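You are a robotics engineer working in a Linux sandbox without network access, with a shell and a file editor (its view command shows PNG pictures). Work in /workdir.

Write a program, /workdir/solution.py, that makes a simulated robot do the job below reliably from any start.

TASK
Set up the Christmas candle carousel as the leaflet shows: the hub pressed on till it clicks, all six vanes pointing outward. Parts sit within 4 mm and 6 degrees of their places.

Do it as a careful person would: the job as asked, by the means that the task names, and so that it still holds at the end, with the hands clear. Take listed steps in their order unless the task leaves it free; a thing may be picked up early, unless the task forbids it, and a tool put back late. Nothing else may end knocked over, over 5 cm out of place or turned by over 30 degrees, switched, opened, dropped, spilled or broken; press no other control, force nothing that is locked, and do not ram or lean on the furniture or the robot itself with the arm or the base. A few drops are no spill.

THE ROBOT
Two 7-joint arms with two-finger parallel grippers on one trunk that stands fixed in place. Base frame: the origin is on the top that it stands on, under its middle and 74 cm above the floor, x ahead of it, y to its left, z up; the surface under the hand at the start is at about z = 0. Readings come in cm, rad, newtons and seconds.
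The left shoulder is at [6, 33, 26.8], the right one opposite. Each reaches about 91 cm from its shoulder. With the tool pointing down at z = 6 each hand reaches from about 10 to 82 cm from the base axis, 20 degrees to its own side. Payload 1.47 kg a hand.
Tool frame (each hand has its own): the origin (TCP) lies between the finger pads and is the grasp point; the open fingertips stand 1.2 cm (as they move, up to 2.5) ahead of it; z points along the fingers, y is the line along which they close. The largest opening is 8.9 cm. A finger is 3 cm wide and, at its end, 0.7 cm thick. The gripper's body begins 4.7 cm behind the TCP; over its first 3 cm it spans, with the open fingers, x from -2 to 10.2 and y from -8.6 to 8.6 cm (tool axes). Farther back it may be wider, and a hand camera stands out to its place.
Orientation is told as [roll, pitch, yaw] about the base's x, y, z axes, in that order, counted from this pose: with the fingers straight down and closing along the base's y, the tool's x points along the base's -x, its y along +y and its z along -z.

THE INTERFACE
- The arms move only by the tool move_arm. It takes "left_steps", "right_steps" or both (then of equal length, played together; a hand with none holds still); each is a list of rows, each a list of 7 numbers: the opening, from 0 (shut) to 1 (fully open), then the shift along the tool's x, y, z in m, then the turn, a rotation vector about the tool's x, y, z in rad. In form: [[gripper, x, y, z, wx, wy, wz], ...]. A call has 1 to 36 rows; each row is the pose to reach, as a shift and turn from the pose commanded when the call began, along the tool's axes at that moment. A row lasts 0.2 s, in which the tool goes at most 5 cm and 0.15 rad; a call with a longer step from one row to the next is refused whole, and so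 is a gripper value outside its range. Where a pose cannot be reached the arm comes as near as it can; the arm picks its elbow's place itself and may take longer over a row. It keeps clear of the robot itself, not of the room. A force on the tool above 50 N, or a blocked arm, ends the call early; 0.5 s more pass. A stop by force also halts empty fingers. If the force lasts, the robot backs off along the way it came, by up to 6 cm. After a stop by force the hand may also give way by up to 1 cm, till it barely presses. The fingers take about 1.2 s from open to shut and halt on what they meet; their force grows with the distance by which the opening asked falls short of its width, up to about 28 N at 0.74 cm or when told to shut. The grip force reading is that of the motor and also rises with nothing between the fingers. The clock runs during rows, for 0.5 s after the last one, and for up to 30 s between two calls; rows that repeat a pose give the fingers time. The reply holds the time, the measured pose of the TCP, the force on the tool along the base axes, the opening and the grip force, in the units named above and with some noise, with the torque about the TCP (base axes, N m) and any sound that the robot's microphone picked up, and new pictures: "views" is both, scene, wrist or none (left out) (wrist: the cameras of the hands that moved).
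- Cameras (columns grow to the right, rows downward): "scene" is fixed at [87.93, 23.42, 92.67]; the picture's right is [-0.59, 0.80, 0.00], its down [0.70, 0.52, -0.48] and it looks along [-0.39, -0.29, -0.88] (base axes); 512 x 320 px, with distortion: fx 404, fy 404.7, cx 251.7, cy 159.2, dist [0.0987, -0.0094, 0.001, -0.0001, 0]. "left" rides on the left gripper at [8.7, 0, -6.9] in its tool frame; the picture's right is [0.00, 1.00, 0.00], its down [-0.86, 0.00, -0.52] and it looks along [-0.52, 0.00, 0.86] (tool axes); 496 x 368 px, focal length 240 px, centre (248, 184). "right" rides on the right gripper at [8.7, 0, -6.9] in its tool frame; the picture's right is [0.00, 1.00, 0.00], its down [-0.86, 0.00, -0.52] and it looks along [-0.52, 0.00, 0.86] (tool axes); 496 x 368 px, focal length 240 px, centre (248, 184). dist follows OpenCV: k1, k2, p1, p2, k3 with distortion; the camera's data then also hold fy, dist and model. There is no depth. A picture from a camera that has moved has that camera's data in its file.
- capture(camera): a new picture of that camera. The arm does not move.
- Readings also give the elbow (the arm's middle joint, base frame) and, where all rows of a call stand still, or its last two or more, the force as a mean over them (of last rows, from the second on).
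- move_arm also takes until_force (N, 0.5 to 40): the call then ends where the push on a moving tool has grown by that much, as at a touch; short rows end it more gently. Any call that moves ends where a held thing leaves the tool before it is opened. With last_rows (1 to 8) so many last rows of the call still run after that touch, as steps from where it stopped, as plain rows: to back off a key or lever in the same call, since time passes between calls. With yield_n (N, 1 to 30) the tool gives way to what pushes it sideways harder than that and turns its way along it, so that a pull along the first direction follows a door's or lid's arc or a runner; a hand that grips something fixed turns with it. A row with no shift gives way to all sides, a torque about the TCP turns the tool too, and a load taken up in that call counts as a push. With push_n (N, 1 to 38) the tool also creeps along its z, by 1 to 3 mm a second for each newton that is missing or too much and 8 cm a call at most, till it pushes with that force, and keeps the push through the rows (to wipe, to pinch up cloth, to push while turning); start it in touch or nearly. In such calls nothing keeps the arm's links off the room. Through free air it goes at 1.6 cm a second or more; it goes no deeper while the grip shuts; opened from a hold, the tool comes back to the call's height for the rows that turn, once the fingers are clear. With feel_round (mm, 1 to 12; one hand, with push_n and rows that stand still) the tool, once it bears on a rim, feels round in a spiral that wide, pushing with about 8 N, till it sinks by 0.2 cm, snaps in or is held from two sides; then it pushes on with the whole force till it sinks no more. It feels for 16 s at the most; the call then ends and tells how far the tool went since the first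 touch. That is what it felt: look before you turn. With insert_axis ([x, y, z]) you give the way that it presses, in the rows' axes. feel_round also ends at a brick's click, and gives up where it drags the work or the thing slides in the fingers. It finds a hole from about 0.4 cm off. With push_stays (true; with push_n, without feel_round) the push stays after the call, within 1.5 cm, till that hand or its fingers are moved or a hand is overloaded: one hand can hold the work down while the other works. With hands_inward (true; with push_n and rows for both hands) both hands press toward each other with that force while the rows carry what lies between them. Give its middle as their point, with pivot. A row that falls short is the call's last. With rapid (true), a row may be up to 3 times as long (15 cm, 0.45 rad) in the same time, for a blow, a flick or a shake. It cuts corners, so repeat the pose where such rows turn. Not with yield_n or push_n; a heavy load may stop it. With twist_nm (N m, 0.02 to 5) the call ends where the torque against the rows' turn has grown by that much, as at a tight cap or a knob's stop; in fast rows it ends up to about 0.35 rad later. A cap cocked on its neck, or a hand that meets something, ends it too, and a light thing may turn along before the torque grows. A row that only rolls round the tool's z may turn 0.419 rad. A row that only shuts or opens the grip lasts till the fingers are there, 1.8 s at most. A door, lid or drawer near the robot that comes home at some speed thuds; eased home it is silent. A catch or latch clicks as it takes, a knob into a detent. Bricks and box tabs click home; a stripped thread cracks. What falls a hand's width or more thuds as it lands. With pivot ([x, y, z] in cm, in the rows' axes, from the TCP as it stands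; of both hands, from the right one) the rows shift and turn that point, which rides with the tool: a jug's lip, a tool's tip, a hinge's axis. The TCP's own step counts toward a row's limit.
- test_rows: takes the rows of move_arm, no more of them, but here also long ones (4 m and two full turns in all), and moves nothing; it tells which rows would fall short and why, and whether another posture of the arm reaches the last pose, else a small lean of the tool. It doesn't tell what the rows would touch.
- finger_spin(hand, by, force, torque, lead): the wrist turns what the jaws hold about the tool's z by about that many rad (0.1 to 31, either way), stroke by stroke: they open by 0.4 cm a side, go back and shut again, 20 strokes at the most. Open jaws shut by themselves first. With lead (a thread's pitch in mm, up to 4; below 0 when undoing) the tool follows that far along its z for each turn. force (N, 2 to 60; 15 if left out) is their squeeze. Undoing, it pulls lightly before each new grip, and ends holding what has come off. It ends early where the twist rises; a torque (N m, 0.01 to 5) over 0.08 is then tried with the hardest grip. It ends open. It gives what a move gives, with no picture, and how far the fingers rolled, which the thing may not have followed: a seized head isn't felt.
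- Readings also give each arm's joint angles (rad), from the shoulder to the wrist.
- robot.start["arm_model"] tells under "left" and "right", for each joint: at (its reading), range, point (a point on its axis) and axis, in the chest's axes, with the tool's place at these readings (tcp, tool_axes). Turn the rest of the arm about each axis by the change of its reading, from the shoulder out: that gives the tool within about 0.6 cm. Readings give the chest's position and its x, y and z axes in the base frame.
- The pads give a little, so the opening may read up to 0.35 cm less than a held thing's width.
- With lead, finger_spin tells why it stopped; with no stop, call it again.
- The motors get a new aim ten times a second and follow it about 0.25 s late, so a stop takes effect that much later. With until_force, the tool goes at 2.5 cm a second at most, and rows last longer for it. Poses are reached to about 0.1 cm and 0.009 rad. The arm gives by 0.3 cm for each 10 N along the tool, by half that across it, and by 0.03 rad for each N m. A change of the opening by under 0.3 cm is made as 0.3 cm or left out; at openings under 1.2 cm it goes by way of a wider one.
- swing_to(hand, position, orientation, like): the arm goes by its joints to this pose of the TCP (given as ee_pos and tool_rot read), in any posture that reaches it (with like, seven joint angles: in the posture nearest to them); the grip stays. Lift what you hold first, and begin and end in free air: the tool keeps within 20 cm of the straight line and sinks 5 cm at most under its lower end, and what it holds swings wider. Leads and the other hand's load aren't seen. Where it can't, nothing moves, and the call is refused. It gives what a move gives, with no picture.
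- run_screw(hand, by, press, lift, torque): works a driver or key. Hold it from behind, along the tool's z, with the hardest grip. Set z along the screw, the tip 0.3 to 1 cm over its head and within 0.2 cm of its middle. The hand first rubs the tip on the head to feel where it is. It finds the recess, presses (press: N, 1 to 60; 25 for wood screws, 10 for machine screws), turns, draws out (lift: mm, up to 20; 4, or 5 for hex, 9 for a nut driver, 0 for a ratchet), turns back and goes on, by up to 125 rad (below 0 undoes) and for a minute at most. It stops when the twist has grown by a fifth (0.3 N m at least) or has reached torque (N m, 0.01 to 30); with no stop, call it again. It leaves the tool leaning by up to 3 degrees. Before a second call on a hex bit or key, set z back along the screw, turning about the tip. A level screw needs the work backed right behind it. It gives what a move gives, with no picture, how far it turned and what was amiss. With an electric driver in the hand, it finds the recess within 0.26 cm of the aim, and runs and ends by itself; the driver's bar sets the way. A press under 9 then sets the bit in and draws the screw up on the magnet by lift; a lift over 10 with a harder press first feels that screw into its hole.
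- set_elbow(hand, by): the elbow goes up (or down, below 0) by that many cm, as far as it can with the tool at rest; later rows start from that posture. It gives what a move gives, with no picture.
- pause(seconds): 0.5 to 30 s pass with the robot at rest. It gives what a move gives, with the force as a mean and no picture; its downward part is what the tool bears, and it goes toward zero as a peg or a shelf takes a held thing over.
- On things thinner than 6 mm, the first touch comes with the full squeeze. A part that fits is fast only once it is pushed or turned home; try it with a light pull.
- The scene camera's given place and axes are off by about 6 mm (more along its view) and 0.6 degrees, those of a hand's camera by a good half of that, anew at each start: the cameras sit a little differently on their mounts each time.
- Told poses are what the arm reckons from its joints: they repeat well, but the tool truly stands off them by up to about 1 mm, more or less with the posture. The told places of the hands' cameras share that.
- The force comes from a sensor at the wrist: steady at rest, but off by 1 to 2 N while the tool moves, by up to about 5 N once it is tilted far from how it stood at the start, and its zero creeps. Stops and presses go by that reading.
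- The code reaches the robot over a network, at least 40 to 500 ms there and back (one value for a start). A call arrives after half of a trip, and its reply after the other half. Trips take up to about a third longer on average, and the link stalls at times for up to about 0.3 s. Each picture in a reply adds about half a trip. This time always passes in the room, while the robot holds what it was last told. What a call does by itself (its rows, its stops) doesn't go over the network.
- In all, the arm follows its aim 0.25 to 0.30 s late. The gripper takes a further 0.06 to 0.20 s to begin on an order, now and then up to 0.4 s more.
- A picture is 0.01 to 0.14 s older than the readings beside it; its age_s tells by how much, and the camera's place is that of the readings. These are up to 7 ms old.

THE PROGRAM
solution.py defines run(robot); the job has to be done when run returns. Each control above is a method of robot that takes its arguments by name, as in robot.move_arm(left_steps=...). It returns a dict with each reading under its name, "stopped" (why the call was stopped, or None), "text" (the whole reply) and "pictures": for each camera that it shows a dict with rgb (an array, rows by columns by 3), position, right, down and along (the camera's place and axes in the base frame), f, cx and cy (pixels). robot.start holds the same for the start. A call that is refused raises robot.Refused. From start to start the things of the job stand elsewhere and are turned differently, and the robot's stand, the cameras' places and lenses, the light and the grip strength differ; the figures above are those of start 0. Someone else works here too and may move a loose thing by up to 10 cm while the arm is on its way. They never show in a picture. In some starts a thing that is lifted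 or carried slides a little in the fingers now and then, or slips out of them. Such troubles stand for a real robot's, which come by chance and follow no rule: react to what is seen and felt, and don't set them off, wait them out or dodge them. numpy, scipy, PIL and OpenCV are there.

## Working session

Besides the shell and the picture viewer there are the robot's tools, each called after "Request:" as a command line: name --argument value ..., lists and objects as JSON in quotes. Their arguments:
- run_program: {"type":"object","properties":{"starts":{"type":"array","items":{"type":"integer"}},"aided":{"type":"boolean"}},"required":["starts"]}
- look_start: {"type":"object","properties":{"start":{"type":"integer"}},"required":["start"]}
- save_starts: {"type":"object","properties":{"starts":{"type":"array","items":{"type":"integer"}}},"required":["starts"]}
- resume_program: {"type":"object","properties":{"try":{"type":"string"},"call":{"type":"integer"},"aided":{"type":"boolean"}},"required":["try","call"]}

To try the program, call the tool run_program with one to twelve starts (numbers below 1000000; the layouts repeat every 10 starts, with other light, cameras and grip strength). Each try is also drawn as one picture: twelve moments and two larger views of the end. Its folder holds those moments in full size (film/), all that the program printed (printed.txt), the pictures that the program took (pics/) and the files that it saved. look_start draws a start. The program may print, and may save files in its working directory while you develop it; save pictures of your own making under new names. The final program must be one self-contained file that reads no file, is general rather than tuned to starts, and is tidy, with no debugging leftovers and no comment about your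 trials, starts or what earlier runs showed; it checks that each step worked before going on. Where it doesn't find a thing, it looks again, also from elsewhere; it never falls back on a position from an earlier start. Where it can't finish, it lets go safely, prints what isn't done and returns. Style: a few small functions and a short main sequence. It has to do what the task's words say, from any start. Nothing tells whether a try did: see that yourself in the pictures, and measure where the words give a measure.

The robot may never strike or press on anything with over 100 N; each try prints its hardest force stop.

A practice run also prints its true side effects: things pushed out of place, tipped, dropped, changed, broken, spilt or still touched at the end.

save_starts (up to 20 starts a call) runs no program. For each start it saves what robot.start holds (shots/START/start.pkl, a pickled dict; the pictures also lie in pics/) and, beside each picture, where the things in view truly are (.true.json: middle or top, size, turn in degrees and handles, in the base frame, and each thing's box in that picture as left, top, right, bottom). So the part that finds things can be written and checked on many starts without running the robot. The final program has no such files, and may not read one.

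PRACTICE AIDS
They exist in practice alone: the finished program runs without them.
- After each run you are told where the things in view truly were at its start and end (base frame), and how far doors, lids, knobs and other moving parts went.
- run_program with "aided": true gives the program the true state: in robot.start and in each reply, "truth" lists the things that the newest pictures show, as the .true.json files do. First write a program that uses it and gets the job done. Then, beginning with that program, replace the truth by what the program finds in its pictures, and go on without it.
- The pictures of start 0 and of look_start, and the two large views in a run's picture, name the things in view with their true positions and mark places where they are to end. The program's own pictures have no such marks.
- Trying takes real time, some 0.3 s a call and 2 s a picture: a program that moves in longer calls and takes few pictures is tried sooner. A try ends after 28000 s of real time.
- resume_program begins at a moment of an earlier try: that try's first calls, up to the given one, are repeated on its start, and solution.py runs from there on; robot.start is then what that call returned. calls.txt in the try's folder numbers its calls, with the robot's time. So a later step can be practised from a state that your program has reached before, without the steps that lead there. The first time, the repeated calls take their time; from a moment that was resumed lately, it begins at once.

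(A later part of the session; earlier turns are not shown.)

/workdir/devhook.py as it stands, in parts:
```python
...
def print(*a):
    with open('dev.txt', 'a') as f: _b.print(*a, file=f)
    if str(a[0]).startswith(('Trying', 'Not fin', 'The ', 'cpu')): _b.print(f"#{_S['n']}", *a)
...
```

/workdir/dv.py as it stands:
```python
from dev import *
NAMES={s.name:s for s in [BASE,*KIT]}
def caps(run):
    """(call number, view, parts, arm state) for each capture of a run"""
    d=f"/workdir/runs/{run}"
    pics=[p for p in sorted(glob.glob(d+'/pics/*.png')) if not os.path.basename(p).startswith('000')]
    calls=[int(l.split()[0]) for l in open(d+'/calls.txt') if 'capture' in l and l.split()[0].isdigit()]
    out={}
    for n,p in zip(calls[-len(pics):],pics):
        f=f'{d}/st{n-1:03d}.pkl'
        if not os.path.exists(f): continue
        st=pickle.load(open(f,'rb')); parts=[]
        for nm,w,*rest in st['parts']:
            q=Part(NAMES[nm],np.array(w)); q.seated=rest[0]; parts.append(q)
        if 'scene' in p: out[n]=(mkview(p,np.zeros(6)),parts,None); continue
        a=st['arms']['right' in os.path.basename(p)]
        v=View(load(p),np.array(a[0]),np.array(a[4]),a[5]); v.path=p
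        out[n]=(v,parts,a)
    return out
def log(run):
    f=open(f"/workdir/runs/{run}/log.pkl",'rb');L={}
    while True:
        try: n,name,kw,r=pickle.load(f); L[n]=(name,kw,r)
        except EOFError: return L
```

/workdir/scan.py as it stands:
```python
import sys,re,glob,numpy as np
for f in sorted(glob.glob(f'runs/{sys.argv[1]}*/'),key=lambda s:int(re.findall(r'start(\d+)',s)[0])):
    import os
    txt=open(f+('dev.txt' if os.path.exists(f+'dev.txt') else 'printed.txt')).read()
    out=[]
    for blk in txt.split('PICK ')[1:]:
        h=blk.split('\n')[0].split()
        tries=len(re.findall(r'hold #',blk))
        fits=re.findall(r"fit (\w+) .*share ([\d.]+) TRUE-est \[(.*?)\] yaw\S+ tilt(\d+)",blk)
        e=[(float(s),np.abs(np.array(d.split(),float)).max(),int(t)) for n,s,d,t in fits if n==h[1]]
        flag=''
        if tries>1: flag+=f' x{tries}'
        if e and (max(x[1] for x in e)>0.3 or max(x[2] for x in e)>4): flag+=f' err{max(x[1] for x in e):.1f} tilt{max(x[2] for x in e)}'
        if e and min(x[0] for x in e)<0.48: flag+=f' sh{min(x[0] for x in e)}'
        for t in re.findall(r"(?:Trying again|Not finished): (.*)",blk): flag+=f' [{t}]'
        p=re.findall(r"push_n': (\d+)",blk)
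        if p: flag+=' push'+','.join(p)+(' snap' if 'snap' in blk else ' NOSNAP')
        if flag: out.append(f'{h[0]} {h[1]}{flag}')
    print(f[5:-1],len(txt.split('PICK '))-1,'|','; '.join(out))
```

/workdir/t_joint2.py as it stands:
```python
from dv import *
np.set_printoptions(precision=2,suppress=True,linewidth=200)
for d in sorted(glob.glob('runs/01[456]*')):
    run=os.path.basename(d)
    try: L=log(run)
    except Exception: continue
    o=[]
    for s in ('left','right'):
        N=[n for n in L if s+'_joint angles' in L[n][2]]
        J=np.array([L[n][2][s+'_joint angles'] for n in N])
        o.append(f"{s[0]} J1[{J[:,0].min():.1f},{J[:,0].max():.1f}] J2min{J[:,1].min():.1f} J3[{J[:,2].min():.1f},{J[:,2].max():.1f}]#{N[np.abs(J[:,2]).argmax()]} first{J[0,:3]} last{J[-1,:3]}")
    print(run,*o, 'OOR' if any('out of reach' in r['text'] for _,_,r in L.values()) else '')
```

Request:
run_program --starts '[27,3,9,6,1,28,20,37,38,39,40,41]' --aided true

```text
start 27: the program ran to its end; ended at 1044 s after 389 calls; force stops 0; side effects: none; picture: runs/017_start27/film.png
truly, at the start (base frame, cm): white turntable middle [39.3, 21.7, 10.0], turned 90.0 degrees; wooden fir tree middle [53.8, 4.5, 4.3], turned 90.0 degrees; wooden fir tree middle [53.8, 11.5, 4.3], turned 90.0 degrees; turned pillar middle [36.8, 4.5, 8.7], turned 90.0 degrees; turned pillar middle [36.8, 11.0, 8.7], turned 90.0 degrees; red cross beam middle [60.8, 15.5, 1.7], turned 90.0 degrees; short ivory candle middle [45.3, 3.0, 4.6], turned 90.0 degrees; short ivory candle middle [46.5, 7.5, 4.6], turned 90.0 degrees; short ivory candle middle [45.3, 12.0, 4.6], turned 90.0 degrees; short ivory candle middle [46.5, 16.5, 4.6], turned 90.0 degrees;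 wooden vane middle [58.3, -35.1, 4.0], turned -90.0 degrees; wooden vane middle [48.3, -35.1, 4.0], turned -90.0 degrees; wooden vane middle [38.3, -35.1, 4.0], turned -90.0 degrees; wooden vane middle [58.3, -48.1, 4.0], turned -90.0 degrees; wooden vane middle [48.3, -48.1, 4.0], turned -90.0 degrees; wooden vane middle [38.3, -48.1, 4.0], turned -90.0 degrees
truly, at the end (base frame, cm): white turntable middle [46.9, -13.5, 11.9], turned 91.0 degrees; wooden fir tree middle [50.4, -13.5, 8.4], turned -179.0 degrees; wooden fir tree middle [43.3, -13.5, 8.4], turned -179.0 degrees; turned pillar middle [46.8, -21.0, 10.4], turned 30.0 degrees; turned pillar middle [46.9, -6.0, 10.4], turned 90.0 degrees; red cross beam middle [46.8, -13.5, 16.9], turned 90.0 degrees; short ivory candle middle [53.4, -20.0, 6.6], turned 0.0 degrees; short ivory candle middle [53.3, -7.0, 6.6], turned 150.0 degrees; short ivory candle middle [40.4, -7.0, 6.6], turned 60.0 degrees; short ivory candle middle [40.3, -20.0, 6.6], turned 60.0 degrees; wooden vane middle [53.6, -9.7, 21.1], turned 30.0 degrees; wooden vane middle [46.9, -5.8, 21.1], turned 90.0 degrees; wooden vane middle [40.2, -9.6, 21.1], turned 150.0 degrees; wooden vane middle [53.5, -17.4, 21.1], turned -30.0 degrees; wooden vane middle [40.1, -17.4, 21.1], turned -150.0 degrees; wooden vane middle [46.8, -21.3, 21.1], turned -90.0 degrees
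#33 Trying again: the turntable has moved
#58 Trying again: the tree has moved
#110 Trying again: the pillar has moved
#155 Trying again: the beam has moved
#183 Trying again: the fingers met something beside the candle
#254 Trying again: the hub has moved
#282 The hub has clicked.
#286 Trying again: the vane has moved
#388 The carousel is set up.
#389 cpu 71.389264669

start 3: the program ran to its end; ended at 762 s after 314 calls; force stops 0; side effects: none; picture: runs/017_start3/film.png
truly, at the start (base frame, cm): white turntable middle [39.3, 21.7, 10.0], turned 90.0 degrees; wooden fir tree middle [53.8, 4.5, 4.3], turned 90.0 degrees; wooden fir tree middle [53.8, 11.5, 4.3], turned 90.0 degrees; turned pillar middle [36.8, 4.5, 8.7], turned 90.0 degrees; turned pillar middle [36.8, 11.0, 8.7], turned 90.0 degrees; red cross beam middle [60.8, 15.5, 1.7], turned 90.0 degrees; short ivory candle middle [45.3, 3.0, 4.6], turned 90.0 degrees; short ivory candle middle [46.5, 7.5, 4.6], turned 90.0 degrees; short ivory candle middle [45.3, 12.0, 4.6], turned 90.0 degrees; short ivory candle middle [46.5, 16.5, 4.6], turned 90.0 degrees; wooden vane middle [58.3, -35.1, 4.0], turned -90.0 degrees; wooden vane middle [48.3, -35.1, 4.0], turned -90.0 degrees; wooden vane middle [38.3, -35.1, 4.0], turned -90.0 degrees; wooden vane middle [58.3, -48.1, 4.0], turned -90.0 degrees; wooden vane middle [48.3, -48.1, 4.0], turned -90.0 degrees; wooden vane middle [38.3, -48.1, 4.0], turned -90.0 degrees
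truly, at the end (base frame, cm): white turntable middle [46.8, -13.5, 11.9], turned 92.0 degrees; wooden fir tree middle [50.4, -13.4, 8.4], turned -178.0 degrees; wooden fir tree middle [43.2, -13.6, 8.4], turned -178.0 degrees; turned pillar middle [46.8, -21.0, 10.4], turned 60.0 degrees; turned pillar middle [46.8, -6.0, 10.4], turned 120.0 degrees; red cross beam middle [46.8, -13.5, 16.9], turned 90.0 degrees; short ivory candle middle [53.3, -20.0, 6.6], turned 0.0 degrees; short ivory candle middle [53.3, -7.0, 6.6], turned 150.0 degrees; short ivory candle middle [40.3, -20.0, 6.6], turned 60.0 degrees; wooden vane middle [53.4, -9.4, 21.1], turned 32.0 degrees; wooden vane middle [46.5, -5.8, 21.1], turned 92.0 degrees; wooden vane middle [40.0, -9.9, 21.1], turned 152.0 degrees; wooden vane middle [53.7, -17.1, 21.1], turned -28.0 degrees; wooden vane middle [40.3, -17.7, 21.1], turned -148.0 degrees; wooden vane middle [47.1, -21.3, 21.1], turned -88.0 degrees; green vane hub middle [46.8, -13.5, 20.9], turned 32.0 degrees
#218 The hub has clicked.
#313 The carousel is set up.
#314 cpu 65.665162468

start 9: the program ran to its end; ended at 796 s after 333 calls; force stops 0; side effects: none; picture: runs/017_start9/film.png
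truly, at the start (base frame, cm): white turntable middle [44.3, 21.7, 10.0], turned 90.0 degrees; wooden fir tree middle [58.8, 4.5, 4.3], turned 90.0 degrees; wooden fir tree middle [58.8, 11.5, 4.3], turned 90.0 degrees; turned pillar middle [41.8, 4.5, 8.7], turned 90.0 degrees; turned pillar middle [41.8, 11.0, 8.7], turned 90.0 degrees; red cross beam middle [65.8, 15.5, 1.7], turned 90.0 degrees; short ivory candle middle [50.3, 3.0, 4.6], turned 90.0 degrees; short ivory candle middle [51.5, 7.5, 4.6], turned 90.0 degrees; short ivory candle middle [50.3, 12.0, 4.6], turned 90.0 degrees; short ivory candle middle [51.5, 16.5, 4.6], turned 90.0 degrees; wooden vane middle [63.3, -35.1, 4.0], turned -90.0 degrees; wooden vane middle [53.3, -35.1, 4.0], turned -90.0 degrees; wooden vane middle [43.3, -35.1, 4.0], turned -90.0 degrees; wooden vane middle [63.3, -48.1, 4.0], turned -90.0 degrees; wooden vane middle [53.3, -48.1, 4.0], turned -90.0 degrees; wooden vane middle [43.3, -48.1, 4.0], turned -90.0 degrees
truly, at the end (base frame, cm): white turntable middle [51.9, -13.5, 11.9], turned 90.0 degrees; wooden fir tree middle [55.4, -13.5, 8.4], turned -179.0 degrees; wooden fir tree middle [48.3, -13.6, 8.4], turned -180.0 degrees; turned pillar middle [51.8, -21.0, 10.4], turned -30.0 degrees; turned pillar middle [51.8, -6.0, 10.4], turned 120.0 degrees; red cross beam middle [51.8, -13.5, 16.9], turned 90.0 degrees; short ivory candle middle [58.4, -20.0, 6.6], turned 0.0 degrees; short ivory candle middle [58.3, -7.0, 6.6], turned 120.0 degrees; short ivory candle middle [45.4, -20.0, 6.6], turned 60.0 degrees; wooden vane middle [58.5, -9.5, 21.1], turned 31.0 degrees; wooden vane middle [51.7, -5.8, 21.1], turned 91.0 degrees; wooden vane middle [45.1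, -9.8, 21.1], turned 151.0 degrees; wooden vane middle [58.6, -17.3, 21.1], turned -29.0 degrees; wooden vane middle [45.2, -17.5, 21.1], turned -149.0 degrees; wooden vane middle [52.0, -21.3, 21.1], turned -89.0 degrees; green vane hub middle [51.9, -13.5, 20.9], turned 31.0 degrees
#207 Trying again: the hub has moved
#234 The hub has clicked.
#332 The carousel is set up.
#333 cpu 67.530004087

start 6: the program ran to its end; ended at 868 s after 318 calls; force stops 0; side effects: none; picture: runs/017_start6/film.png
truly, at the start (base frame, cm): white turntable middle [39.3, 21.7, 10.0], turned 90.0 degrees; wooden fir tree middle [53.8, 4.5, 4.3], turned 90.0 degrees; wooden fir tree middle [53.8, 11.5, 4.3], turned 90.0 degrees; turned pillar middle [36.8, 4.5, 8.7], turned 90.0 degrees; turned pillar middle [36.8, 11.0, 8.7], turned 90.0 degrees; red cross beam middle [60.8, 15.5, 1.7], turned 90.0 degrees; short ivory candle middle [45.3, 3.0, 4.6], turned 90.0 degrees; short ivory candle middle [46.5, 7.5, 4.6], turned 90.0 degrees; short ivory candle middle [45.3, 12.0, 4.6], turned 90.0 degrees; short ivory candle middle [46.5, 16.5, 4.6], turned 90.0 degrees; wooden vane middle [58.3, -35.1, 4.0], turned -90.0 degrees; wooden vane middle [48.3, -35.1, 4.0], turned -90.0 degrees; wooden vane middle [38.3, -35.1, 4.0], turned -90.0 degrees; wooden vane middle [58.3, -48.1, 4.0], turned -90.0 degrees; wooden vane middle [48.3, -48.1, 4.0], turned -90.0 degrees; wooden vane middle [38.3, -48.1, 4.0], turned -90.0 degrees
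truly, at the end (base frame, cm): white turntable middle [46.8, -13.5, 11.9], turned 91.0 degrees; wooden fir tree middle [50.4, -13.5, 8.4], turned -179.0 degrees; wooden fir tree middle [43.3, -13.6, 8.4], turned 180.0 degrees; turned pillar middle [46.8, -21.0, 10.4], turned 60.0 degrees; turned pillar middle [46.8, -6.0, 10.4], turned 120.0 degrees; red cross beam middle [46.8, -13.6, 16.9], turned 90.0 degrees; short ivory candle middle [53.4, -20.0, 6.6], turned 0.0 degrees; short ivory candle middle [53.3, -7.0, 6.6], turned 150.0 degrees; short ivory candle middle [40.3, -7.1, 6.6], turned 60.0 degrees; short ivory candle middle [40.4, -20.1, 6.6], turned 60.0 degrees; wooden vane middle [53.5, -9.6, 21.1], turned 30.0 degrees; wooden vane middle [46.8, -5.8, 21.1], turned 90.0 degrees; wooden vane middle [40.1, -9.7, 21.1], turned 150.0 degrees; wooden vane middle [53.6, -17.4, 21.1], turned -30.0 degrees; wooden vane middle [40.2, -17.5, 21.1], turned -150.0 degrees; wooden vane middle [46.9, -21.3, 21.1], turned -90.0 degrees
#194 Trying again: the hub is not held by its middle
#227 The hub has clicked.
#317 The carousel is set up.
#318 cpu 60.243440464

start 1: the program ran to its end; ended at 769 s after 325 calls; force stops 0; side effects: none; picture: runs/017_start1/film.png
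truly, at the start (base frame, cm): white turntable middle [44.3, 21.7, 10.0], turned 90.0 degrees; wooden fir tree middle [58.8, 4.5, 4.3], turned 90.0 degrees; wooden fir tree middle [58.8, 11.5, 4.3], turned 90.0 degrees; turned pillar middle [41.8, 4.5, 8.7], turned 90.0 degrees; turned pillar middle [41.8, 11.0, 8.7], turned 90.0 degrees; red cross beam middle [65.8, 15.5, 1.7], turned 90.0 degrees; short ivory candle middle [50.3, 3.0, 4.6], turned 90.0 degrees; short ivory candle middle [51.5, 7.5, 4.6], turned 90.0 degrees; short ivory candle middle [50.3, 12.0, 4.6], turned 90.0 degrees; short ivory candle middle [51.5, 16.5, 4.6], turned 90.0 degrees; wooden vane middle [63.3, -35.1, 4.0], turned -90.0 degrees; wooden vane middle [53.3, -35.1, 4.0], turned -90.0 degrees; wooden vane middle [43.3, -35.1, 4.0], turned -90.0 degrees; wooden vane middle [63.3, -48.1, 4.0], turned -90.0 degrees; wooden vane middle [53.3, -48.1, 4.0], turned -90.0 degrees; wooden vane middle [43.3, -48.1, 4.0], turned -90.0 degrees
truly, at the end (base frame, cm): white turntable middle [51.9, -13.5, 11.9], turned 91.0 degrees; wooden fir tree middle [55.4, -13.5, 8.4], turned -179.0 degrees; wooden fir tree middle [48.3, -13.6, 8.4], turned 171.0 degrees; turned pillar middle [51.8, -21.0, 10.4], turned 30.0 degrees; turned pillar middle [51.8, -6.0, 10.4], turned 120.0 degrees; red cross beam middle [51.9, -13.5, 16.9], turned 90.0 degrees; short ivory candle middle [58.3, -20.0, 6.6], turned -1.0 degrees; short ivory candle middle [58.4, -7.0, 6.6], turned 119.0 degrees; short ivory candle middle [45.3, -20.0, 6.6], turned 60.0 degrees; wooden vane middle [58.5, -9.5, 21.1], turned 31.0 degrees; wooden vane middle [51.7, -5.8, 21.1], turned 91.0 degrees; wooden vane middle [45.1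, -9.8, 21.1], turned 151.0 degrees; wooden vane middle [58.6, -17.3, 21.1], turned -29.0 degrees; wooden vane middle [45.2, -17.5, 21.1], turned -149.0 degrees; wooden vane middle [52.1, -21.3, 21.1], turned -89.0 degrees; green vane hub middle [51.9, -13.5, 20.9], turned 31.0 degrees
#118 Trying again: the beam is not held by its middle
#227 The hub has clicked.
#324 The carousel is set up.
#325 cpu 75.477662757

start 28: the program ran to its end; ended at 1333 s after 481 calls; force stops 0; side effects: none; picture: runs/017_start28/film.png
truly, at the start (base frame, cm): white turntable middle [39.3, 21.7, 10.0], turned 90.0 degrees; wooden fir tree middle [53.8, 4.5, 4.3], turned 90.0 degrees; wooden fir tree middle [53.8, 11.5, 4.3], turned 90.0 degrees; turned pillar middle [36.8, 4.5, 8.7], turned 90.0 degrees; turned pillar middle [36.8, 11.0, 8.7], turned 90.0 degrees; red cross beam middle [60.8, 15.5, 1.7], turned 90.0 degrees; short ivory candle middle [45.3, 3.0, 4.6], turned 90.0 degrees; short ivory candle middle [46.5, 7.5, 4.6], turned 90.0 degrees; short ivory candle middle [45.3, 12.0, 4.6], turned 90.0 degrees; short ivory candle middle [46.5, 16.5, 4.6], turned 90.0 degrees; wooden vane middle [58.3, -35.1, 4.0], turned -90.0 degrees; wooden vane middle [48.3, -35.1, 4.0], turned -90.0 degrees; wooden vane middle [38.3, -35.1, 4.0], turned -90.0 degrees; wooden vane middle [58.3, -48.1, 4.0], turned -90.0 degrees; wooden vane middle [48.3, -48.1, 4.0], turned -90.0 degrees; wooden vane middle [38.3, -48.1, 4.0], turned -90.0 degrees
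truly, at the end (base frame, cm): white turntable middle [46.9, -13.5, 11.9], turned 89.0 degrees; wooden fir tree middle [50.4, -13.5, 8.4], turned 178.0 degrees; wooden fir tree middle [43.3, -13.4, 8.4], turned 180.0 degrees; turned pillar middle [46.8, -21.0, 10.4], turned -31.0 degrees; turned pillar middle [46.9, -6.0, 10.4], turned 90.0 degrees; red cross beam middle [46.8, -13.5, 16.9], turned 90.0 degrees; short ivory candle middle [53.4, -20.0, 6.6], turned 0.0 degrees; short ivory candle middle [53.4, -7.0, 6.6], turned 150.0 degrees; short ivory candle middle [40.4, -7.0, 6.6], turned 60.0 degrees; short ivory candle middle [40.4, -20.0, 6.6], turned 60.0 degrees; wooden vane middle [53.5, -9.6, 21.1], turned 30.0 degrees; wooden vane middle [46.8, -5.8, 21.1], turned 90.0 degrees; wooden vane middle [40.1, -9.7, 21.1], turned 150.0 degrees; wooden vane middle [53.6, -17.3, 21.1], turned -30.0 degrees; wooden vane middle [40.2, -17.5, 21.1], turned -150.0 degrees; wooden vane middle [46.9, -21.3, 21.1], turned -90.0 degrees
#40 Trying again: INJECT stuck
#78 Trying again: INJECT stuck
#143 Trying again: INJECT stuck
#198 Trying again: INJECT stuck
#238 Trying again: INJECT stuck
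#322 Trying again: INJECT stuck
#357 The hub has clicked.
#368 Trying again: INJECT stuck
#480 The carousel is set up.
#481 cpu 83.681738143

start 20: the program ran to its end; ended at 722 s after 300 calls; force stops 0; side effects: none; picture: runs/017_start20/film.png
truly, at the start (base frame, cm): white turntable middle [39.3, 21.7, 10.0], turned 90.0 degrees; wooden fir tree middle [53.8, 4.5, 4.3], turned 90.0 degrees; wooden fir tree middle [53.8, 11.5, 4.3], turned 90.0 degrees; turned pillar middle [36.8, 4.5, 8.7], turned 90.0 degrees; turned pillar middle [36.8, 11.0, 8.7], turned 90.0 degrees; red cross beam middle [60.8, 15.5, 1.7], turned 90.0 degrees; short ivory candle middle [45.3, 3.0, 4.6], turned 90.0 degrees; short ivory candle middle [46.5, 7.5, 4.6], turned 90.0 degrees; short ivory candle middle [45.3, 12.0, 4.6], turned 90.0 degrees; short ivory candle middle [46.5, 16.5, 4.6], turned 90.0 degrees; wooden vane middle [58.3, -35.1, 4.0], turned -90.0 degrees; wooden vane middle [48.3, -35.1, 4.0], turned -90.0 degrees; wooden vane middle [38.3, -35.1, 4.0], turned -90.0 degrees; wooden vane middle [58.3, -48.1, 4.0], turned -90.0 degrees; wooden vane middle [48.3, -48.1, 4.0], turned -90.0 degrees; wooden vane middle [38.3, -48.1, 4.0], turned -90.0 degrees
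truly, at the end (base frame, cm): white turntable middle [46.8, -13.5, 11.9], turned 90.0 degrees; wooden fir tree middle [50.3, -13.6, 8.4], turned -180.0 degrees; wooden fir tree middle [43.2, -13.5, 8.4], turned 179.0 degrees; turned pillar middle [46.8, -21.0, 10.4], turned 59.0 degrees; turned pillar middle [46.8, -6.0, 10.4], turned 120.0 degrees; red cross beam middle [46.7, -13.6, 16.9], turned 90.0 degrees; short ivory candle middle [53.3, -20.0, 6.6], turned 14.0 degrees; short ivory candle middle [53.2, -7.0, 6.6], turned 150.0 degrees; short ivory candle middle [40.3, -7.0, 6.6], turned 60.0 degrees; short ivory candle middle [40.3, -20.1, 6.6], turned 58.0 degrees; wooden vane middle [53.4, -9.5, 21.1], turned 31.0 degrees; wooden vane middle [46.6, -5.8, 21.1], turned 91.0 degrees; wooden vane middle [40.0, -9.8, 21.1], turned 151.0 degrees; wooden vane middle [53.6, -17.3, 21.1], turned -29.0 degrees; wooden vane middle [40.1, -17.6, 21.1], turned -149.0 degrees; wooden vane middle [46.9, -21.3, 21.1], turned -89.0 degrees
#206 The hub has clicked.
#299 The carousel is set up.
#300 cpu 58.412217004

start 37: the program ran to its end; ended at 785 s after 315 calls; force stops 0; side effects: none; picture: runs/017_start37/film.png
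truly, at the start (base frame, cm): white turntable middle [39.3, 21.7, 10.0], turned 90.0 degrees; wooden fir tree middle [53.8, 4.5, 4.3], turned 90.0 degrees; wooden fir tree middle [53.8, 11.5, 4.3], turned 90.0 degrees; turned pillar middle [36.8, 4.5, 8.7], turned 90.0 degrees; turned pillar middle [36.8, 11.0, 8.7], turned 90.0 degrees; red cross beam middle [60.8, 15.5, 1.7], turned 90.0 degrees; short ivory candle middle [45.3, 3.0, 4.6], turned 90.0 degrees; short ivory candle middle [46.5, 7.5, 4.6], turned 90.0 degrees; short ivory candle middle [45.3, 12.0, 4.6], turned 90.0 degrees; short ivory candle middle [46.5, 16.5, 4.6], turned 90.0 degrees; wooden vane middle [58.3, -35.1, 4.0], turned -90.0 degrees; wooden vane middle [48.3, -35.1, 4.0], turned -90.0 degrees; wooden vane middle [38.3, -35.1, 4.0], turned -90.0 degrees; wooden vane middle [58.3, -48.1, 4.0], turned -90.0 degrees; wooden vane middle [48.3, -48.1, 4.0], turned -90.0 degrees; wooden vane middle [38.3, -48.1, 4.0], turned -90.0 degrees
truly, at the end (base frame, cm): white turntable middle [46.8, -13.5, 11.9], turned 91.0 degrees; wooden fir tree middle [50.4, -13.5, 8.4], turned -179.0 degrees; wooden fir tree middle [43.3, -13.5, 8.4], turned 179.0 degrees; turned pillar middle [46.8, -21.0, 10.4], turned -31.0 degrees; turned pillar middle [46.8, -6.0, 10.4], turned 90.0 degrees; red cross beam middle [46.9, -13.5, 16.9], turned 90.0 degrees; short ivory candle middle [53.4, -20.0, 6.6], turned 0.0 degrees; short ivory candle middle [53.3, -7.0, 6.6], turned 150.0 degrees; short ivory candle middle [40.4, -7.0, 6.6], turned 59.0 degrees; short ivory candle middle [40.3, -20.0, 6.6], turned 59.0 degrees; wooden vane middle [53.5, -9.6, 21.1], turned 30.0 degrees; wooden vane middle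 [46.9, -5.8, 21.1], turned 90.0 degrees; wooden vane middle [40.2, -9.6, 21.1], turned 150.0 degrees; wooden vane middle [53.5, -17.4, 21.1], turned -30.0 degrees; wooden vane middle [40.1, -17.4, 21.1], turned -150.0 degrees; wooden vane middle [46.9, -21.3, 21.1], turned -90.0 degrees
#206 The hub has clicked.
#314 The carousel is set up.
#315 cpu 71.276121461

start 38: the program ran to its end; ended at 851 s after 304 calls; force stops 0; side effects: none; picture: runs/017_start38/film.png
truly, at the start (base frame, cm): white turntable middle [39.3, 21.7, 10.0], turned 90.0 degrees; wooden fir tree middle [53.8, 4.5, 4.3], turned 90.0 degrees; wooden fir tree middle [53.8, 11.5, 4.3], turned 90.0 degrees; turned pillar middle [36.8, 4.5, 8.7], turned 90.0 degrees; turned pillar middle [36.8, 11.0, 8.7], turned 90.0 degrees; red cross beam middle [60.8, 15.5, 1.7], turned 90.0 degrees; short ivory candle middle [45.3, 3.0, 4.6], turned 90.0 degrees; short ivory candle middle [46.5, 7.5, 4.6], turned 90.0 degrees; short ivory candle middle [45.3, 12.0, 4.6], turned 90.0 degrees; short ivory candle middle [46.5, 16.5, 4.6], turned 90.0 degrees; wooden vane middle [58.3, -35.1, 4.0], turned -90.0 degrees; wooden vane middle [48.3, -35.1, 4.0], turned -90.0 degrees; wooden vane middle [38.3, -35.1, 4.0], turned -90.0 degrees; wooden vane middle [58.3, -48.1, 4.0], turned -90.0 degrees; wooden vane middle [48.3, -48.1, 4.0], turned -90.0 degrees; wooden vane middle [38.3, -48.1, 4.0], turned -90.0 degrees
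truly, at the end (base frame, cm): white turntable middle [46.9, -13.5, 11.9], turned 93.0 degrees; wooden fir tree middle [50.4, -13.4, 8.4], turned 174.0 degrees; wooden fir tree middle [43.3, -13.7, 8.4], turned -179.0 degrees; turned pillar middle [46.8, -21.0, 10.4], turned 60.0 degrees; turned pillar middle [46.8, -6.0, 10.4], turned 122.0 degrees; red cross beam middle [46.8, -13.6, 16.9], turned 90.0 degrees; short ivory candle middle [53.4, -20.0, 6.6], turned 0.0 degrees; short ivory candle middle [53.4, -7.0, 6.6], turned 150.0 degrees; short ivory candle middle [40.4, -7.0, 6.6], turned 59.0 degrees; short ivory candle middle [40.4, -20.0, 6.6], turned 60.0 degrees; wooden vane middle [53.4, -9.4, 21.1], turned 32.0 degrees; wooden vane middle [46.6, -5.8, 21.1], turned 92.0 degrees; wooden vane middle [40.0, -9.9, 21.1], turned 152.0 degrees; wooden vane middle [53.7, -17.2, 21.1], turned -28.0 degrees; wooden vane middle [40.3, -17.6, 21.1], turned -148.0 degrees; wooden vane middle [47.2, -21.3, 21.1], turned -88.0 degrees
#206 The hub has clicked.
#303 The carousel is set up.
#304 cpu 63.349158162

start 39: the program ran to its end; ended at 862 s after 314 calls; force stops 0; side effects: none; picture: runs/017_start39/film.png
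truly, at the start (base frame, cm): white turntable middle [44.3, 21.7, 10.0], turned 90.0 degrees; wooden fir tree middle [58.8, 4.5, 4.3], turned 90.0 degrees; wooden fir tree middle [58.8, 11.5, 4.3], turned 90.0 degrees; turned pillar middle [41.8, 4.5, 8.7], turned 90.0 degrees; turned pillar middle [41.8, 11.0, 8.7], turned 90.0 degrees; red cross beam middle [65.8, 15.5, 1.7], turned 90.0 degrees; short ivory candle middle [50.3, 3.0, 4.6], turned 90.0 degrees; short ivory candle middle [51.5, 7.5, 4.6], turned 90.0 degrees; short ivory candle middle [50.3, 12.0, 4.6], turned 90.0 degrees; short ivory candle middle [51.5, 16.5, 4.6], turned 90.0 degrees; wooden vane middle [63.3, -35.1, 4.0], turned -90.0 degrees; wooden vane middle [53.3, -35.1, 4.0], turned -90.0 degrees; wooden vane middle [43.3, -35.1, 4.0], turned -90.0 degrees; wooden vane middle [63.3, -48.1, 4.0], turned -90.0 degrees; wooden vane middle [53.3, -48.1, 4.0], turned -90.0 degrees; wooden vane middle [43.3, -48.1, 4.0], turned -90.0 degrees
truly, at the end (base frame, cm): white turntable middle [51.9, -13.5, 11.9], turned 91.0 degrees; wooden fir tree middle [55.4, -13.4, 8.4], turned -179.0 degrees; wooden fir tree middle [48.3, -13.6, 8.4], turned -179.0 degrees; turned pillar middle [51.9, -21.0, 10.4], turned 30.0 degrees; turned pillar middle [51.9, -6.0, 10.4], turned 120.0 degrees; red cross beam middle [51.9, -13.5, 16.9], turned 90.0 degrees; short ivory candle middle [58.4, -20.0, 6.6], turned 0.0 degrees; short ivory candle middle [58.4, -7.0, 6.6], turned 120.0 degrees; short ivory candle middle [45.4, -7.1, 6.6], turned 59.0 degrees; short ivory candle middle [45.4, -20.0, 6.6], turned 60.0 degrees; wooden vane middle [58.6, -9.8, 21.1], turned 29.0 degrees; wooden vane middle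 [52.0, -5.8, 21.1], turned 89.0 degrees; wooden vane middle [45.2, -9.6, 21.1], turned 149.0 degrees; wooden vane middle [58.6, -17.5, 21.1], turned -31.0 degrees; wooden vane middle [45.1, -17.3, 21.1], turned -151.0 degrees; wooden vane middle [51.8, -21.3, 21.1], turned -91.0 degrees
#210 The hub has clicked.
#313 The carousel is set up.
#314 cpu 75.92665665

start 40: the program ran to its end; ended at 776 s after 304 calls; force stops 0; side effects: none; picture: runs/017_start40/film.png
truly, at the start (base frame, cm): white turntable middle [39.3, 21.7, 10.0], turned 90.0 degrees; wooden fir tree middle [53.8, 4.5, 4.3], turned 90.0 degrees; wooden fir tree middle [53.8, 11.5, 4.3], turned 90.0 degrees; turned pillar middle [36.8, 4.5, 8.7], turned 90.0 degrees; turned pillar middle [36.8, 11.0, 8.7], turned 90.0 degrees; red cross beam middle [60.8, 15.5, 1.7], turned 90.0 degrees; short ivory candle middle [45.3, 3.0, 4.6], turned 90.0 degrees; short ivory candle middle [46.5, 7.5, 4.6], turned 90.0 degrees; short ivory candle middle [45.3, 12.0, 4.6], turned 90.0 degrees; short ivory candle middle [46.5, 16.5, 4.6], turned 90.0 degrees; wooden vane middle [58.3, -35.1, 4.0], turned -90.0 degrees; wooden vane middle [48.3, -35.1, 4.0], turned -90.0 degrees; wooden vane middle [38.3, -35.1, 4.0], turned -90.0 degrees; wooden vane middle [58.3, -48.1, 4.0], turned -90.0 degrees; wooden vane middle [48.3, -48.1, 4.0], turned -90.0 degrees; wooden vane middle [38.3, -48.1, 4.0], turned -90.0 degrees
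truly, at the end (base frame, cm): white turntable middle [46.8, -13.5, 11.9], turned 92.0 degrees; wooden fir tree middle [50.4, -13.5, 8.4], turned -178.0 degrees; wooden fir tree middle [43.2, -13.6, 8.4], turned -179.0 degrees; turned pillar middle [46.8, -21.0, 10.4], turned 60.0 degrees; turned pillar middle [46.8, -6.0, 10.4], turned 120.0 degrees; red cross beam middle [46.8, -13.5, 16.9], turned 90.0 degrees; short ivory candle middle [53.3, -20.0, 6.6], turned 0.0 degrees; short ivory candle middle [53.3, -7.0, 6.6], turned 150.0 degrees; short ivory candle middle [40.3, -20.0, 6.6], turned 60.0 degrees; wooden vane middle [53.4, -9.5, 21.1], turned 32.0 degrees; wooden vane middle [46.6, -5.8, 21.1], turned 92.0 degrees; wooden vane middle [40.0, -9.8, 21.1], turned 152.0 degrees; wooden vane middle [53.6, -17.2, 21.1], turned -28.0 degrees; wooden vane middle [40.2, -17.6, 21.1], turned -148.0 degrees; wooden vane middle [47.0, -21.3, 21.1], turned -88.0 degrees; green vane hub middle [46.8, -13.5, 20.9], turned 32.0 degrees
#205 The hub has clicked.
#303 The carousel is set up.
#304 cpu 65.978698813

start 41: the program ran to its end; ended at 735 s after 299 calls; force stops 0; side effects: none; picture: runs/017_start41/film.png
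truly, at the start (base frame, cm): white turntable middle [44.3, 21.7, 10.0], turned 90.0 degrees; wooden fir tree middle [58.8, 4.5, 4.3], turned 90.0 degrees; wooden fir tree middle [58.8, 11.5, 4.3], turned 90.0 degrees; turned pillar middle [41.8, 4.5, 8.7], turned 90.0 degrees; turned pillar middle [41.8, 11.0, 8.7], turned 90.0 degrees; red cross beam middle [65.8, 15.5, 1.7], turned 90.0 degrees; short ivory candle middle [50.3, 3.0, 4.6], turned 90.0 degrees; short ivory candle middle [51.5, 7.5, 4.6], turned 90.0 degrees; short ivory candle middle [50.3, 12.0, 4.6], turned 90.0 degrees; short ivory candle middle [51.5, 16.5, 4.6], turned 90.0 degrees; wooden vane middle [63.3, -35.1, 4.0], turned -90.0 degrees; wooden vane middle [53.3, -35.1, 4.0], turned -90.0 degrees; wooden vane middle [43.3, -35.1, 4.0], turned -90.0 degrees; wooden vane middle [63.3, -48.1, 4.0], turned -90.0 degrees; wooden vane middle [53.3, -48.1, 4.0], turned -90.0 degrees; wooden vane middle [43.3, -48.1, 4.0], turned -90.0 degrees
truly, at the end (base frame, cm): white turntable middle [51.8, -13.5, 11.9], turned 90.0 degrees; wooden fir tree middle [55.4, -13.5, 8.4], turned 179.0 degrees; wooden fir tree middle [48.2, -13.5, 8.4], turned 180.0 degrees; turned pillar middle [51.8, -21.0, 10.4], turned 60.0 degrees; turned pillar middle [51.8, -6.0, 10.4], turned 120.0 degrees; red cross beam middle [51.8, -13.5, 16.9], turned 90.0 degrees; short ivory candle middle [58.3, -20.1, 6.6], turned -1.0 degrees; short ivory candle middle [58.4, -7.0, 6.6], turned 120.0 degrees; short ivory candle middle [45.3, -20.0, 6.6], turned 60.0 degrees; wooden vane middle [58.4, -9.5, 21.1], turned 32.0 degrees; wooden vane middle [51.6, -5.8, 21.1], turned 92.0 degrees; wooden vane middle [45.0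, -9.8, 21.1], turned 152.0 degrees; wooden vane middle [58.6, -17.2, 21.1], turned -28.0 degrees; wooden vane middle [45.2, -17.6, 21.1], turned -148.0 degrees; wooden vane middle [52.1, -21.3, 21.1], turned -88.0 degrees; green vane hub middle [51.8, -13.5, 20.9], turned 32.0 degrees
#203 The hub has clicked.
#298 The carousel is set up.
#299 cpu 63.444341108
```

```bash
cd /workdir && python3 scan.py 017 | cut -c1-330; sed -i 's/01\[456\]/017/' t_joint2.py; python3 t_joint2.py | sed 's/first.*last\[[^]]*\] r/ r/; s/first.*\]//' ; grep -c ELBOW runs/017*/dev.txt | tr '\n' ' '; grep ELBOW runs/017_start37/dev.txt runs/017_start27/dev.txt | cut -c1-260 | head -20
```

```text
017_start1 18 | #109 beam [the beam is not held by its middle]; #207 hub push15,25 snap; #243 vane x2
017_start3 18 | #199 hub push15 snap
017_start6 18 | #185 hub [the hub is not held by its middle]; #207 hub push15,25 snap
017_start9 19 | #204 hub [the hub has moved]; #214 hub push15,25 snap; #251 vane x2; #273 vane err0.3 tilt3
017_start20 17 | #127 candle sh0.47; #186 hub push15,25 snap; #223 vane err0.3 tilt3; #254 vane err0.3 tilt3 sh0.39
017_start27 24 | #31 turntable err3.4 tilt0 sh0.07 [the turntable has moved]; #55 tree err1.3 tilt0 sh0.19 [the tree has moved]; #83 tree x2; #108 pillar err1.4 tilt0 sh0.31 [the pillar has moved]; #152 beam err5.2 tilt0 sh0.31 [the beam has moved]; #178 candle err1.5 tilt0 sh0.21 [the fingers met something beside the candle]; #
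017_start28 24 | #30 turntable [INJECT stuck]; #68 tree [INJECT stuck]; #109 tree x2; #134 pillar [INJECT stuck]; #189 beam [INJECT stuck]; #228 candle [INJECT stuck]; #312 hub [INJECT stuck]; #336 hub push15,25 snap; #358 vane [INJECT stuck]
017_start37 17 | #187 hub push15 snap; #222 vane x3; #263 vane x2
017_start38 17 | #186 hub push15,25 snap; #222 vane x2; #243 vane err0.3 tilt4
017_start39 17 | #156 candle x2; #190 hub push15,25 snap; #226 vane x3 err0.2 tilt5 sh0.45
017_start40 17 | #186 hub push15 snap; #267 vane x2
017_start41 17 | #184 hub push15 snap; #220 vane sh0.45
017_start1 l J1[-0.2,0.9] J2min-0.3 J3[-0.4,0.6]#69  r J1[-0.4,0.6] J2min-0.5 J3[-0.3,0.6]#94  OOR
017_start20 l J1[0.0,1.2] J2min-0.4 J3[-0.7,0.7]#16  r J1[-0.4,1.0] J2min-0.4 J3[-0.6,0.6]#1  OOR
017_start27 l J1[0.1,1.4] J2min-0.5 J3[-0.8,0.6]#9  r J1[-0.3,0.5] J2min-0.6 J3[-0.3,0.8]#126  OOR
017_start28 l J1[0.1,1.3] J2min-0.6 J3[-0.7,0.6]#335  r J1[-0.3,0.7] J2min-0.5 J3[-0.5,0.6]#174  OOR
017_start3 l J1[-0.1,1.2] J2min-0.4 J3[-0.6,0.7]#69  r J1[-0.3,0.6] J2min-0.5 J3[-0.5,0.6]#80  OOR
017_start37 l J1[0.1,1.4] J2min-0.4 J3[-0.7,0.6]#8  r J1[-0.3,0.8] J2min-0.4 J3[-0.5,0.6]#97  OOR
017_start38 l J1[-0.3,1.1] J2min-0.4 J3[-0.6,0.8]#70  r J1[-0.3,0.6] J2min-0.4 J3[-0.3,0.8]#81  OOR
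017_start39 l J1[-0.2,1.1] J2min-0.4 J3[-0.6,0.6]#6  r J1[-0.4,0.7] J2min-0.5 J3[-0.3,0.6]#94  OOR
017_start40 l J1[0.1,1.2] J2min-0.4 J3[-0.7,0.6]#16  r J1[-0.2,0.8] J2min-0.6 J3[-0.4,0.7]#81  OOR
017_start41 l J1[-0.2,1.2] J2min-0.3 J3[-0.8,0.6]#8  r J1[-0.5,1.0] J2min-0.5 J3[-0.7,0.5]#28  OOR
017_start6 l J1[-0.1,1.3] J2min-0.4 J3[-0.6,0.5]#8  r J1[-0.3,0.6] J2min-0.4 J3[-0.3,0.8]#80  OOR
017_start9 l J1[-0.2,1.3] J2min-0.3 J3[-0.8,0.6]#9  r J1[-0.4,0.5] J2min-0.5 J3[-0.1,0.8]#96  OOR
runs/017_start1/dev.txt:3 runs/017_start20/dev.txt:5 runs/017_start27/dev.txt:9 runs/017_start28/dev.txt:8 runs/017_start3/dev.txt:4 runs/017_start37/dev.txt:5 runs/017_start38/dev.txt:5 runs/017_start39/dev.txt:3 runs/017_start40/dev.txt:5 runs/017_start41/dev.txt:3 runs/017_start6/dev.txt:4 runs/017_start9/dev.txt:8 runs/017_start37/dev.txt:   #1 t2 ELBOW {'hand': 'right', 'by': 15} [42.33, -26.48, 27.17] el[2.28, -40.68, 55.32] J[0.808, -0.431, -0.536, 2.271, -0.229, 1.257, -2.754] right hand out of reach, approached as far as the arm can: row 1
runs/017_start37/dev.txt:   #10 t24 ELBOW {'hand': 'left', 'by': 15} [46.98, -11.11, 22.06] el[14.48, 16.39, 50.0] J[1.255, 0.524, -0.579, 1.44, 0.293, 1.264, 2.217] left hand out of reach, approached as far as the arm can: row 1
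runs/017_start37/dev.txt:   #31 t97 ELBOW {'hand': 'left', 'by': 15} [44.04, 42.87, 29.98] el[1.79, 36.71, 55.99] J[0.286, -0.33, -0.466, 2.129, -0.15, 1.312, -0.12] left hand out of reach, approached as far as the arm can: row 1
runs/017_start37/dev.txt:   #79 t225 ELBOW {'hand': 'left', 'by': 15} [42.79, -13.53, 15.43] el[15.7, 21.11, 52.31] J[0.819, 0.368, 0.197, 1.859, -0.576, 0.798, -1.765] left hand out of reach, approached as far as the arm can: row 1
runs/017_start37/dev.txt:   #103 t287 ELBOW {'hand': 'right', 'by': 15} [36.94, 10.92, 16.7] el[17.3, -24.59, 53.1] J[0.433, 0.333, 0.585, 1.857, -0.213, 1.018, -0.463] right hand out of reach, approached as far as the arm can: row 1
runs/017_start27/dev.txt:   #1 t2 ELBOW {'hand': 'right', 'by': 15} [37.37, -27.27, 31.2] el[-3.41, -39.79, 54.22] J[0.513, -0.571, -0.251, 2.302, -0.138, 1.398, -2.817] right hand out of reach, approached as far as the arm can: row 1
runs/017_start27/dev.txt:   #8 t22 ELBOW {'hand': 'left', 'by': 15} [48.97, -14.18, 13.99] el[17.11, 13.09, 46.03] J[1.168, 0.71, -0.48, 1.361, 0.332, 1.15, 0.653] left hand out of reach, approached as far as the arm can: row 1
runs/017_start27/dev.txt:   #11 t28 ELBOW {'hand': 'left', 'by': 15} [46.44, -11.73, 21.99] el[16.19, 18.3, 50.61] J[1.037, 0.471, -0.26, 1.449, 0.122, 1.232, 2.335] left hand out of reach, approached as far as the arm can: row 1
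runs/017_start27/dev.txt:   #106 t309 ELBOW {'hand': 'left', 'by': 15} [42.93, -13.46, 15.34] el[16.5, 21.31, 52.08] J[0.75, 0.384, 0.272, 1.84, -0.597, 0.831, -1.738] left hand out of reach, approached as far as the arm can: row 1
runs/017_start27/dev.txt:   #112 t329 ELBOW {'hand': 'right', 'by': 15} [38.01, 5.62, 23.98] el[13.51, -28.4, 55.29] J[0.101, 0.148, 0.82, 1.88, -0.11, 1.169, 2.009] right hand out of reach, approached as far as the arm can: row 1
runs/017_start27/dev.txt:   #127 t371 ELBOW {'hand': 'right', 'by': 15} [36.77, 4.43, 16.69] el[14.1, -28.41, 55.11] J[0.091, 0.171, 0.822, 2.08, -0.155, 0.951, 1.527] right hand out of reach, approached as far as the arm can: row 1
runs/017_start27/dev.txt:   #143 t413 ELBOW {'hand': 'right', 'by': 15} [36.83, 10.96, 16.76] el[17.19, -24.71, 53.09] J[0.428, 0.33, 0.59, 1.861, -0.211, 1.016, -0.466] right hand out of reach, approached as far as the arm can: row 1
runs/017_start27/dev.txt:   #256 t718 ELBOW {'hand': 'left', 'by': 15} [55.69, 26.56, 13.63] el[16.71, 28.21, 54.08] J[0.665, 0.246, -0.565, 2.056, 0.176, 0.88, -0.52] left hand out of reach, approached as far as the arm can: row 1
runs/017_start27/dev.txt:   #263 t729 ELBOW {'hand': 'left', 'by': 15} [51.35, 38.5, 28.0] el[3.22, 36.49, 56.2] J[0.365, -0.291, -0.456, 2.239, -0.136, 0.909, -0.019] left hand out of reach, approached as far as the arm can: row 1
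```

```bash
cd /workdir && cat > t_end.py <<'EOF'
from dv import *
for d in sorted(glob.glob(f'runs/{sys.argv[1]}*')):
    run=os.path.basename(d); L=log(run); T=None; out={}
    for n in sorted(L):
        t=L[n][2].get('truth')
        if t:
            for x in (t['things'] if isinstance(t,dict) else t):
                c=np.array(x['centre'])
                if 'vane' in x['name'] and 'hub' not in x['name'] and c[2]>18 and c[2]<22: out[round(x['yaw']/60-.5)%6]=(x['tilt'],round(c[2],2))
                if 'hub' in x['name']: out['hub']=(x['tilt'],round(c[2],2))
    print(run,out)
EOF
python3 t_end.py 017; python3 t_stat.py 017 | cut -c1-200
```

```text
017_start1 {1: (3, np.float64(21.1)), 2: (3, np.float64(21.1)), 0: (3, np.float64(21.1)), 3: (3, np.float64(21.1)), 4: (3, np.float64(21.1)), 5: (3, np.float64(21.1))}
017_start20 {1: (4, np.float64(21.1)), 2: (3, np.float64(21.1)), 0: (3, np.float64(21.1)), 3: (3, np.float64(21.1)), 4: (3, np.float64(21.1)), 5: (4, np.float64(21.1))}
017_start27 {1: (4, np.float64(21.1)), 2: (4, np.float64(21.1)), 0: (3, np.float64(21.1)), 3: (3, np.float64(21.1)), 4: (3, np.float64(21.1)), 5: (3, np.float64(21.1))}
017_start28 {5: (3, np.float64(21.1)), 1: (4, np.float64(21.1)), 2: (3, np.float64(21.1)), 0: (3, np.float64(21.1)), 3: (3, np.float64(21.1)), 4: (3, np.float64(21.1))}
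017_start3 {1: (4, np.float64(21.1)), 2: (3, np.float64(21.1)), 0: (3, np.float64(21.1)), 3: (3, np.float64(21.1)), 4: (3, np.float64(21.1)), 5: (3, np.float64(21.1))}
017_start37 {1: (4, np.float64(21.1)), 2: (3, np.float64(21.1)), 0: (3, np.float64(21.1)), 3: (3, np.float64(21.1)), 4: (3, np.float64(21.1)), 5: (3, np.float64(21.1))}
017_start38 {1: (4, np.float64(21.1)), 2: (3, np.float64(21.1)), 0: (3, np.float64(21.1)), 3: (3, np.float64(21.1)), 4: (3, np.float64(21.1)), 5: (3, np.float64(21.1))}
017_start39 {1: (4, np.float64(21.1)), 2: (3, np.float64(21.1)), 0: (3, np.float64(21.1)), 3: (3, np.float64(21.1)), 4: (3, np.float64(21.1)), 5: (3, np.float64(21.1))}
017_start40 {1: (4, np.float64(21.1)), 2: (3, np.float64(21.1)), 0: (3, np.float64(21.1)), 3: (3, np.float64(21.1)), 4: (3, np.float64(21.1)), 5: (3, np.float64(21.1))}
017_start41 {1: (4, np.float64(21.1)), 2: (3, np.float64(21.1)), 0: (3, np.float64(21.1)), 3: (3, np.float64(21.1)), 4: (3, np.float64(21.1)), 5: (3, np.float64(21.1))}
017_start6 {1: (4, np.float64(21.1)), 2: (3, np.float64(21.1)), 0: (3, np.float64(21.1)), 3: (3, np.float64(21.1)), 4: (3, np.float64(21.1)), 5: (3, np.float64(21.1))}
017_start9 {1: (4, np.float64(21.1)), 2: (3, np.float64(21.1)), 0: (3, np.float64(21.1)), 3: (3, np.float64(21.1)), 4: (3, np.float64(21.1)), 5: (3, np.float64(21.1))}
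turntable 12 touch 12 Fz [0.2  0.55 1.  ] shares min/med pick,hold,placed [0.83 0.64 0.71] [0.86  0.7   0.765]
tree 24 touch 24 Fz [0.   0.85 1.5 ] shares min/med pick,hold,placed [0.62 0.52 0.71] [0.785 0.6   0.75 ]
pillar 24 touch 24 Fz [0.2 0.7 1.5] shares min/med pick,hold,placed [0.57 0.57 0.61] [0.66 0.64 0.71]
beam 12 touch 12 Fz [-0.1  0.4  1.3] shares min/med pick,hold,placed [0.91 0.75 0.85] [0.955 0.82  0.865]
candle 48 touch 48 Fz [-0.2  0.5  1.8] shares min/med pick,hold,placed [0.47 0.47 0.56] [0.67 0.65 0.66]
hub 12 touch 12 Fz [0.2  0.85 1.3 ] shares min/med pick,hold,placed [0.73 0.51 0.78] [0.76 0.59 0.8 ]
vane 72 touch 52 Fz [-0.3  0.7  1.9] shares min/med pick,hold,placed [0.67 0.39 0.52] [0.79 0.64 0.71]
017_start1 [(np.float64(7.0), 10, [24.0, 15.0, 42.0], [55.0, -14.0, 25.0]), (np.float64(5.8), 176, [28.0, -25.0, 46.0], [59.0, -7.0, 9.0])]
017_start20 [(np.float64(10.7), 6, [19.0, 16.0, 47.0], [49.0, -14.0, 14.0]), (np.float64(7.6), 155, [25.0, -28.0, 49.0], [53.0, -7.0, 9.0])]
017_start27 [(np.float64(10.5), 8, [17.0, 13.0, 46.0], [49.0, -14.0, 14.0]), (np.float64(7.6), 220, [25.0, -27.0, 49.0], [54.0, -7.0, 9.0])]
017_start28 [(np.float64(10.6), 6, [18.0, 14.0, 47.0], [49.0, -13.0, 14.0]), (np.float64(7.6), 280, [25.0, -27.0, 49.0], [54.0, -7.0, 9.0])]
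017_start3 [(np.float64(10.5), 5, [20.0, 16.0, 47.0], [49.0, -14.0, 14.0]), (np.float64(7.4), 167, [25.0, -28.0, 49.0], [54.0, -7.0, 9.0])]
017_start37 [(np.float64(10.5), 6, [18.0, 14.0, 46.0], [49.0, -14.0, 14.0]), (np.float64(7.5), 156, [25.0, -28.0, 49.0], [54.0, -7.0, 9.0])]
017_start38 [(np.float64(10.5), 6, [20.0, 16.0, 47.0], [50.0, -13.0, 14.0]), (np.float64(7.5), 155, [25.0, -28.0, 49.0], [54.0, -7.0, 9.0])]
017_start39 [(np.float64(7.3), 6, [20.0, 12.0, 42.0], [54.0, -13.0, 14.0]), (np.float64(5.8), 152, [28.0, -25.0, 46.0], [59.0, -7.0, 9.0])]
017_start40 [(np.float64(10.9), 6, [19.0, 16.0, 47.0], [49.0, -13.0, 14.0]), (np.float64(7.9), 155, [24.0, -25.0, 49.0], [54.0, -7.0, 9.0])]
017_start41 [(np.float64(7.4), 6, [21.0, 13.0, 43.0], [54.0, -14.0, 14.0]), (np.float64(5.8), 152, [28.0, -26.0, 46.0], [59.0, -7.0, 9.0])]
017_start6 [(np.float64(10.9), 6, [19.0, 15.0, 47.0], [49.0, -13.0, 14.0]), (np.float64(7.4), 153, [25.0, -28.0, 49.0], [54.0, -7.0, 9.0])]
017_start9 [(np.float64(7.7), 6, [20.0, 12.0, 43.0], [54.0, -13.0, 14.0]), (np.float64(5.5), 58, [29.0, -31.0, 46.0], [56.0, -13.0, 9.0])]
```

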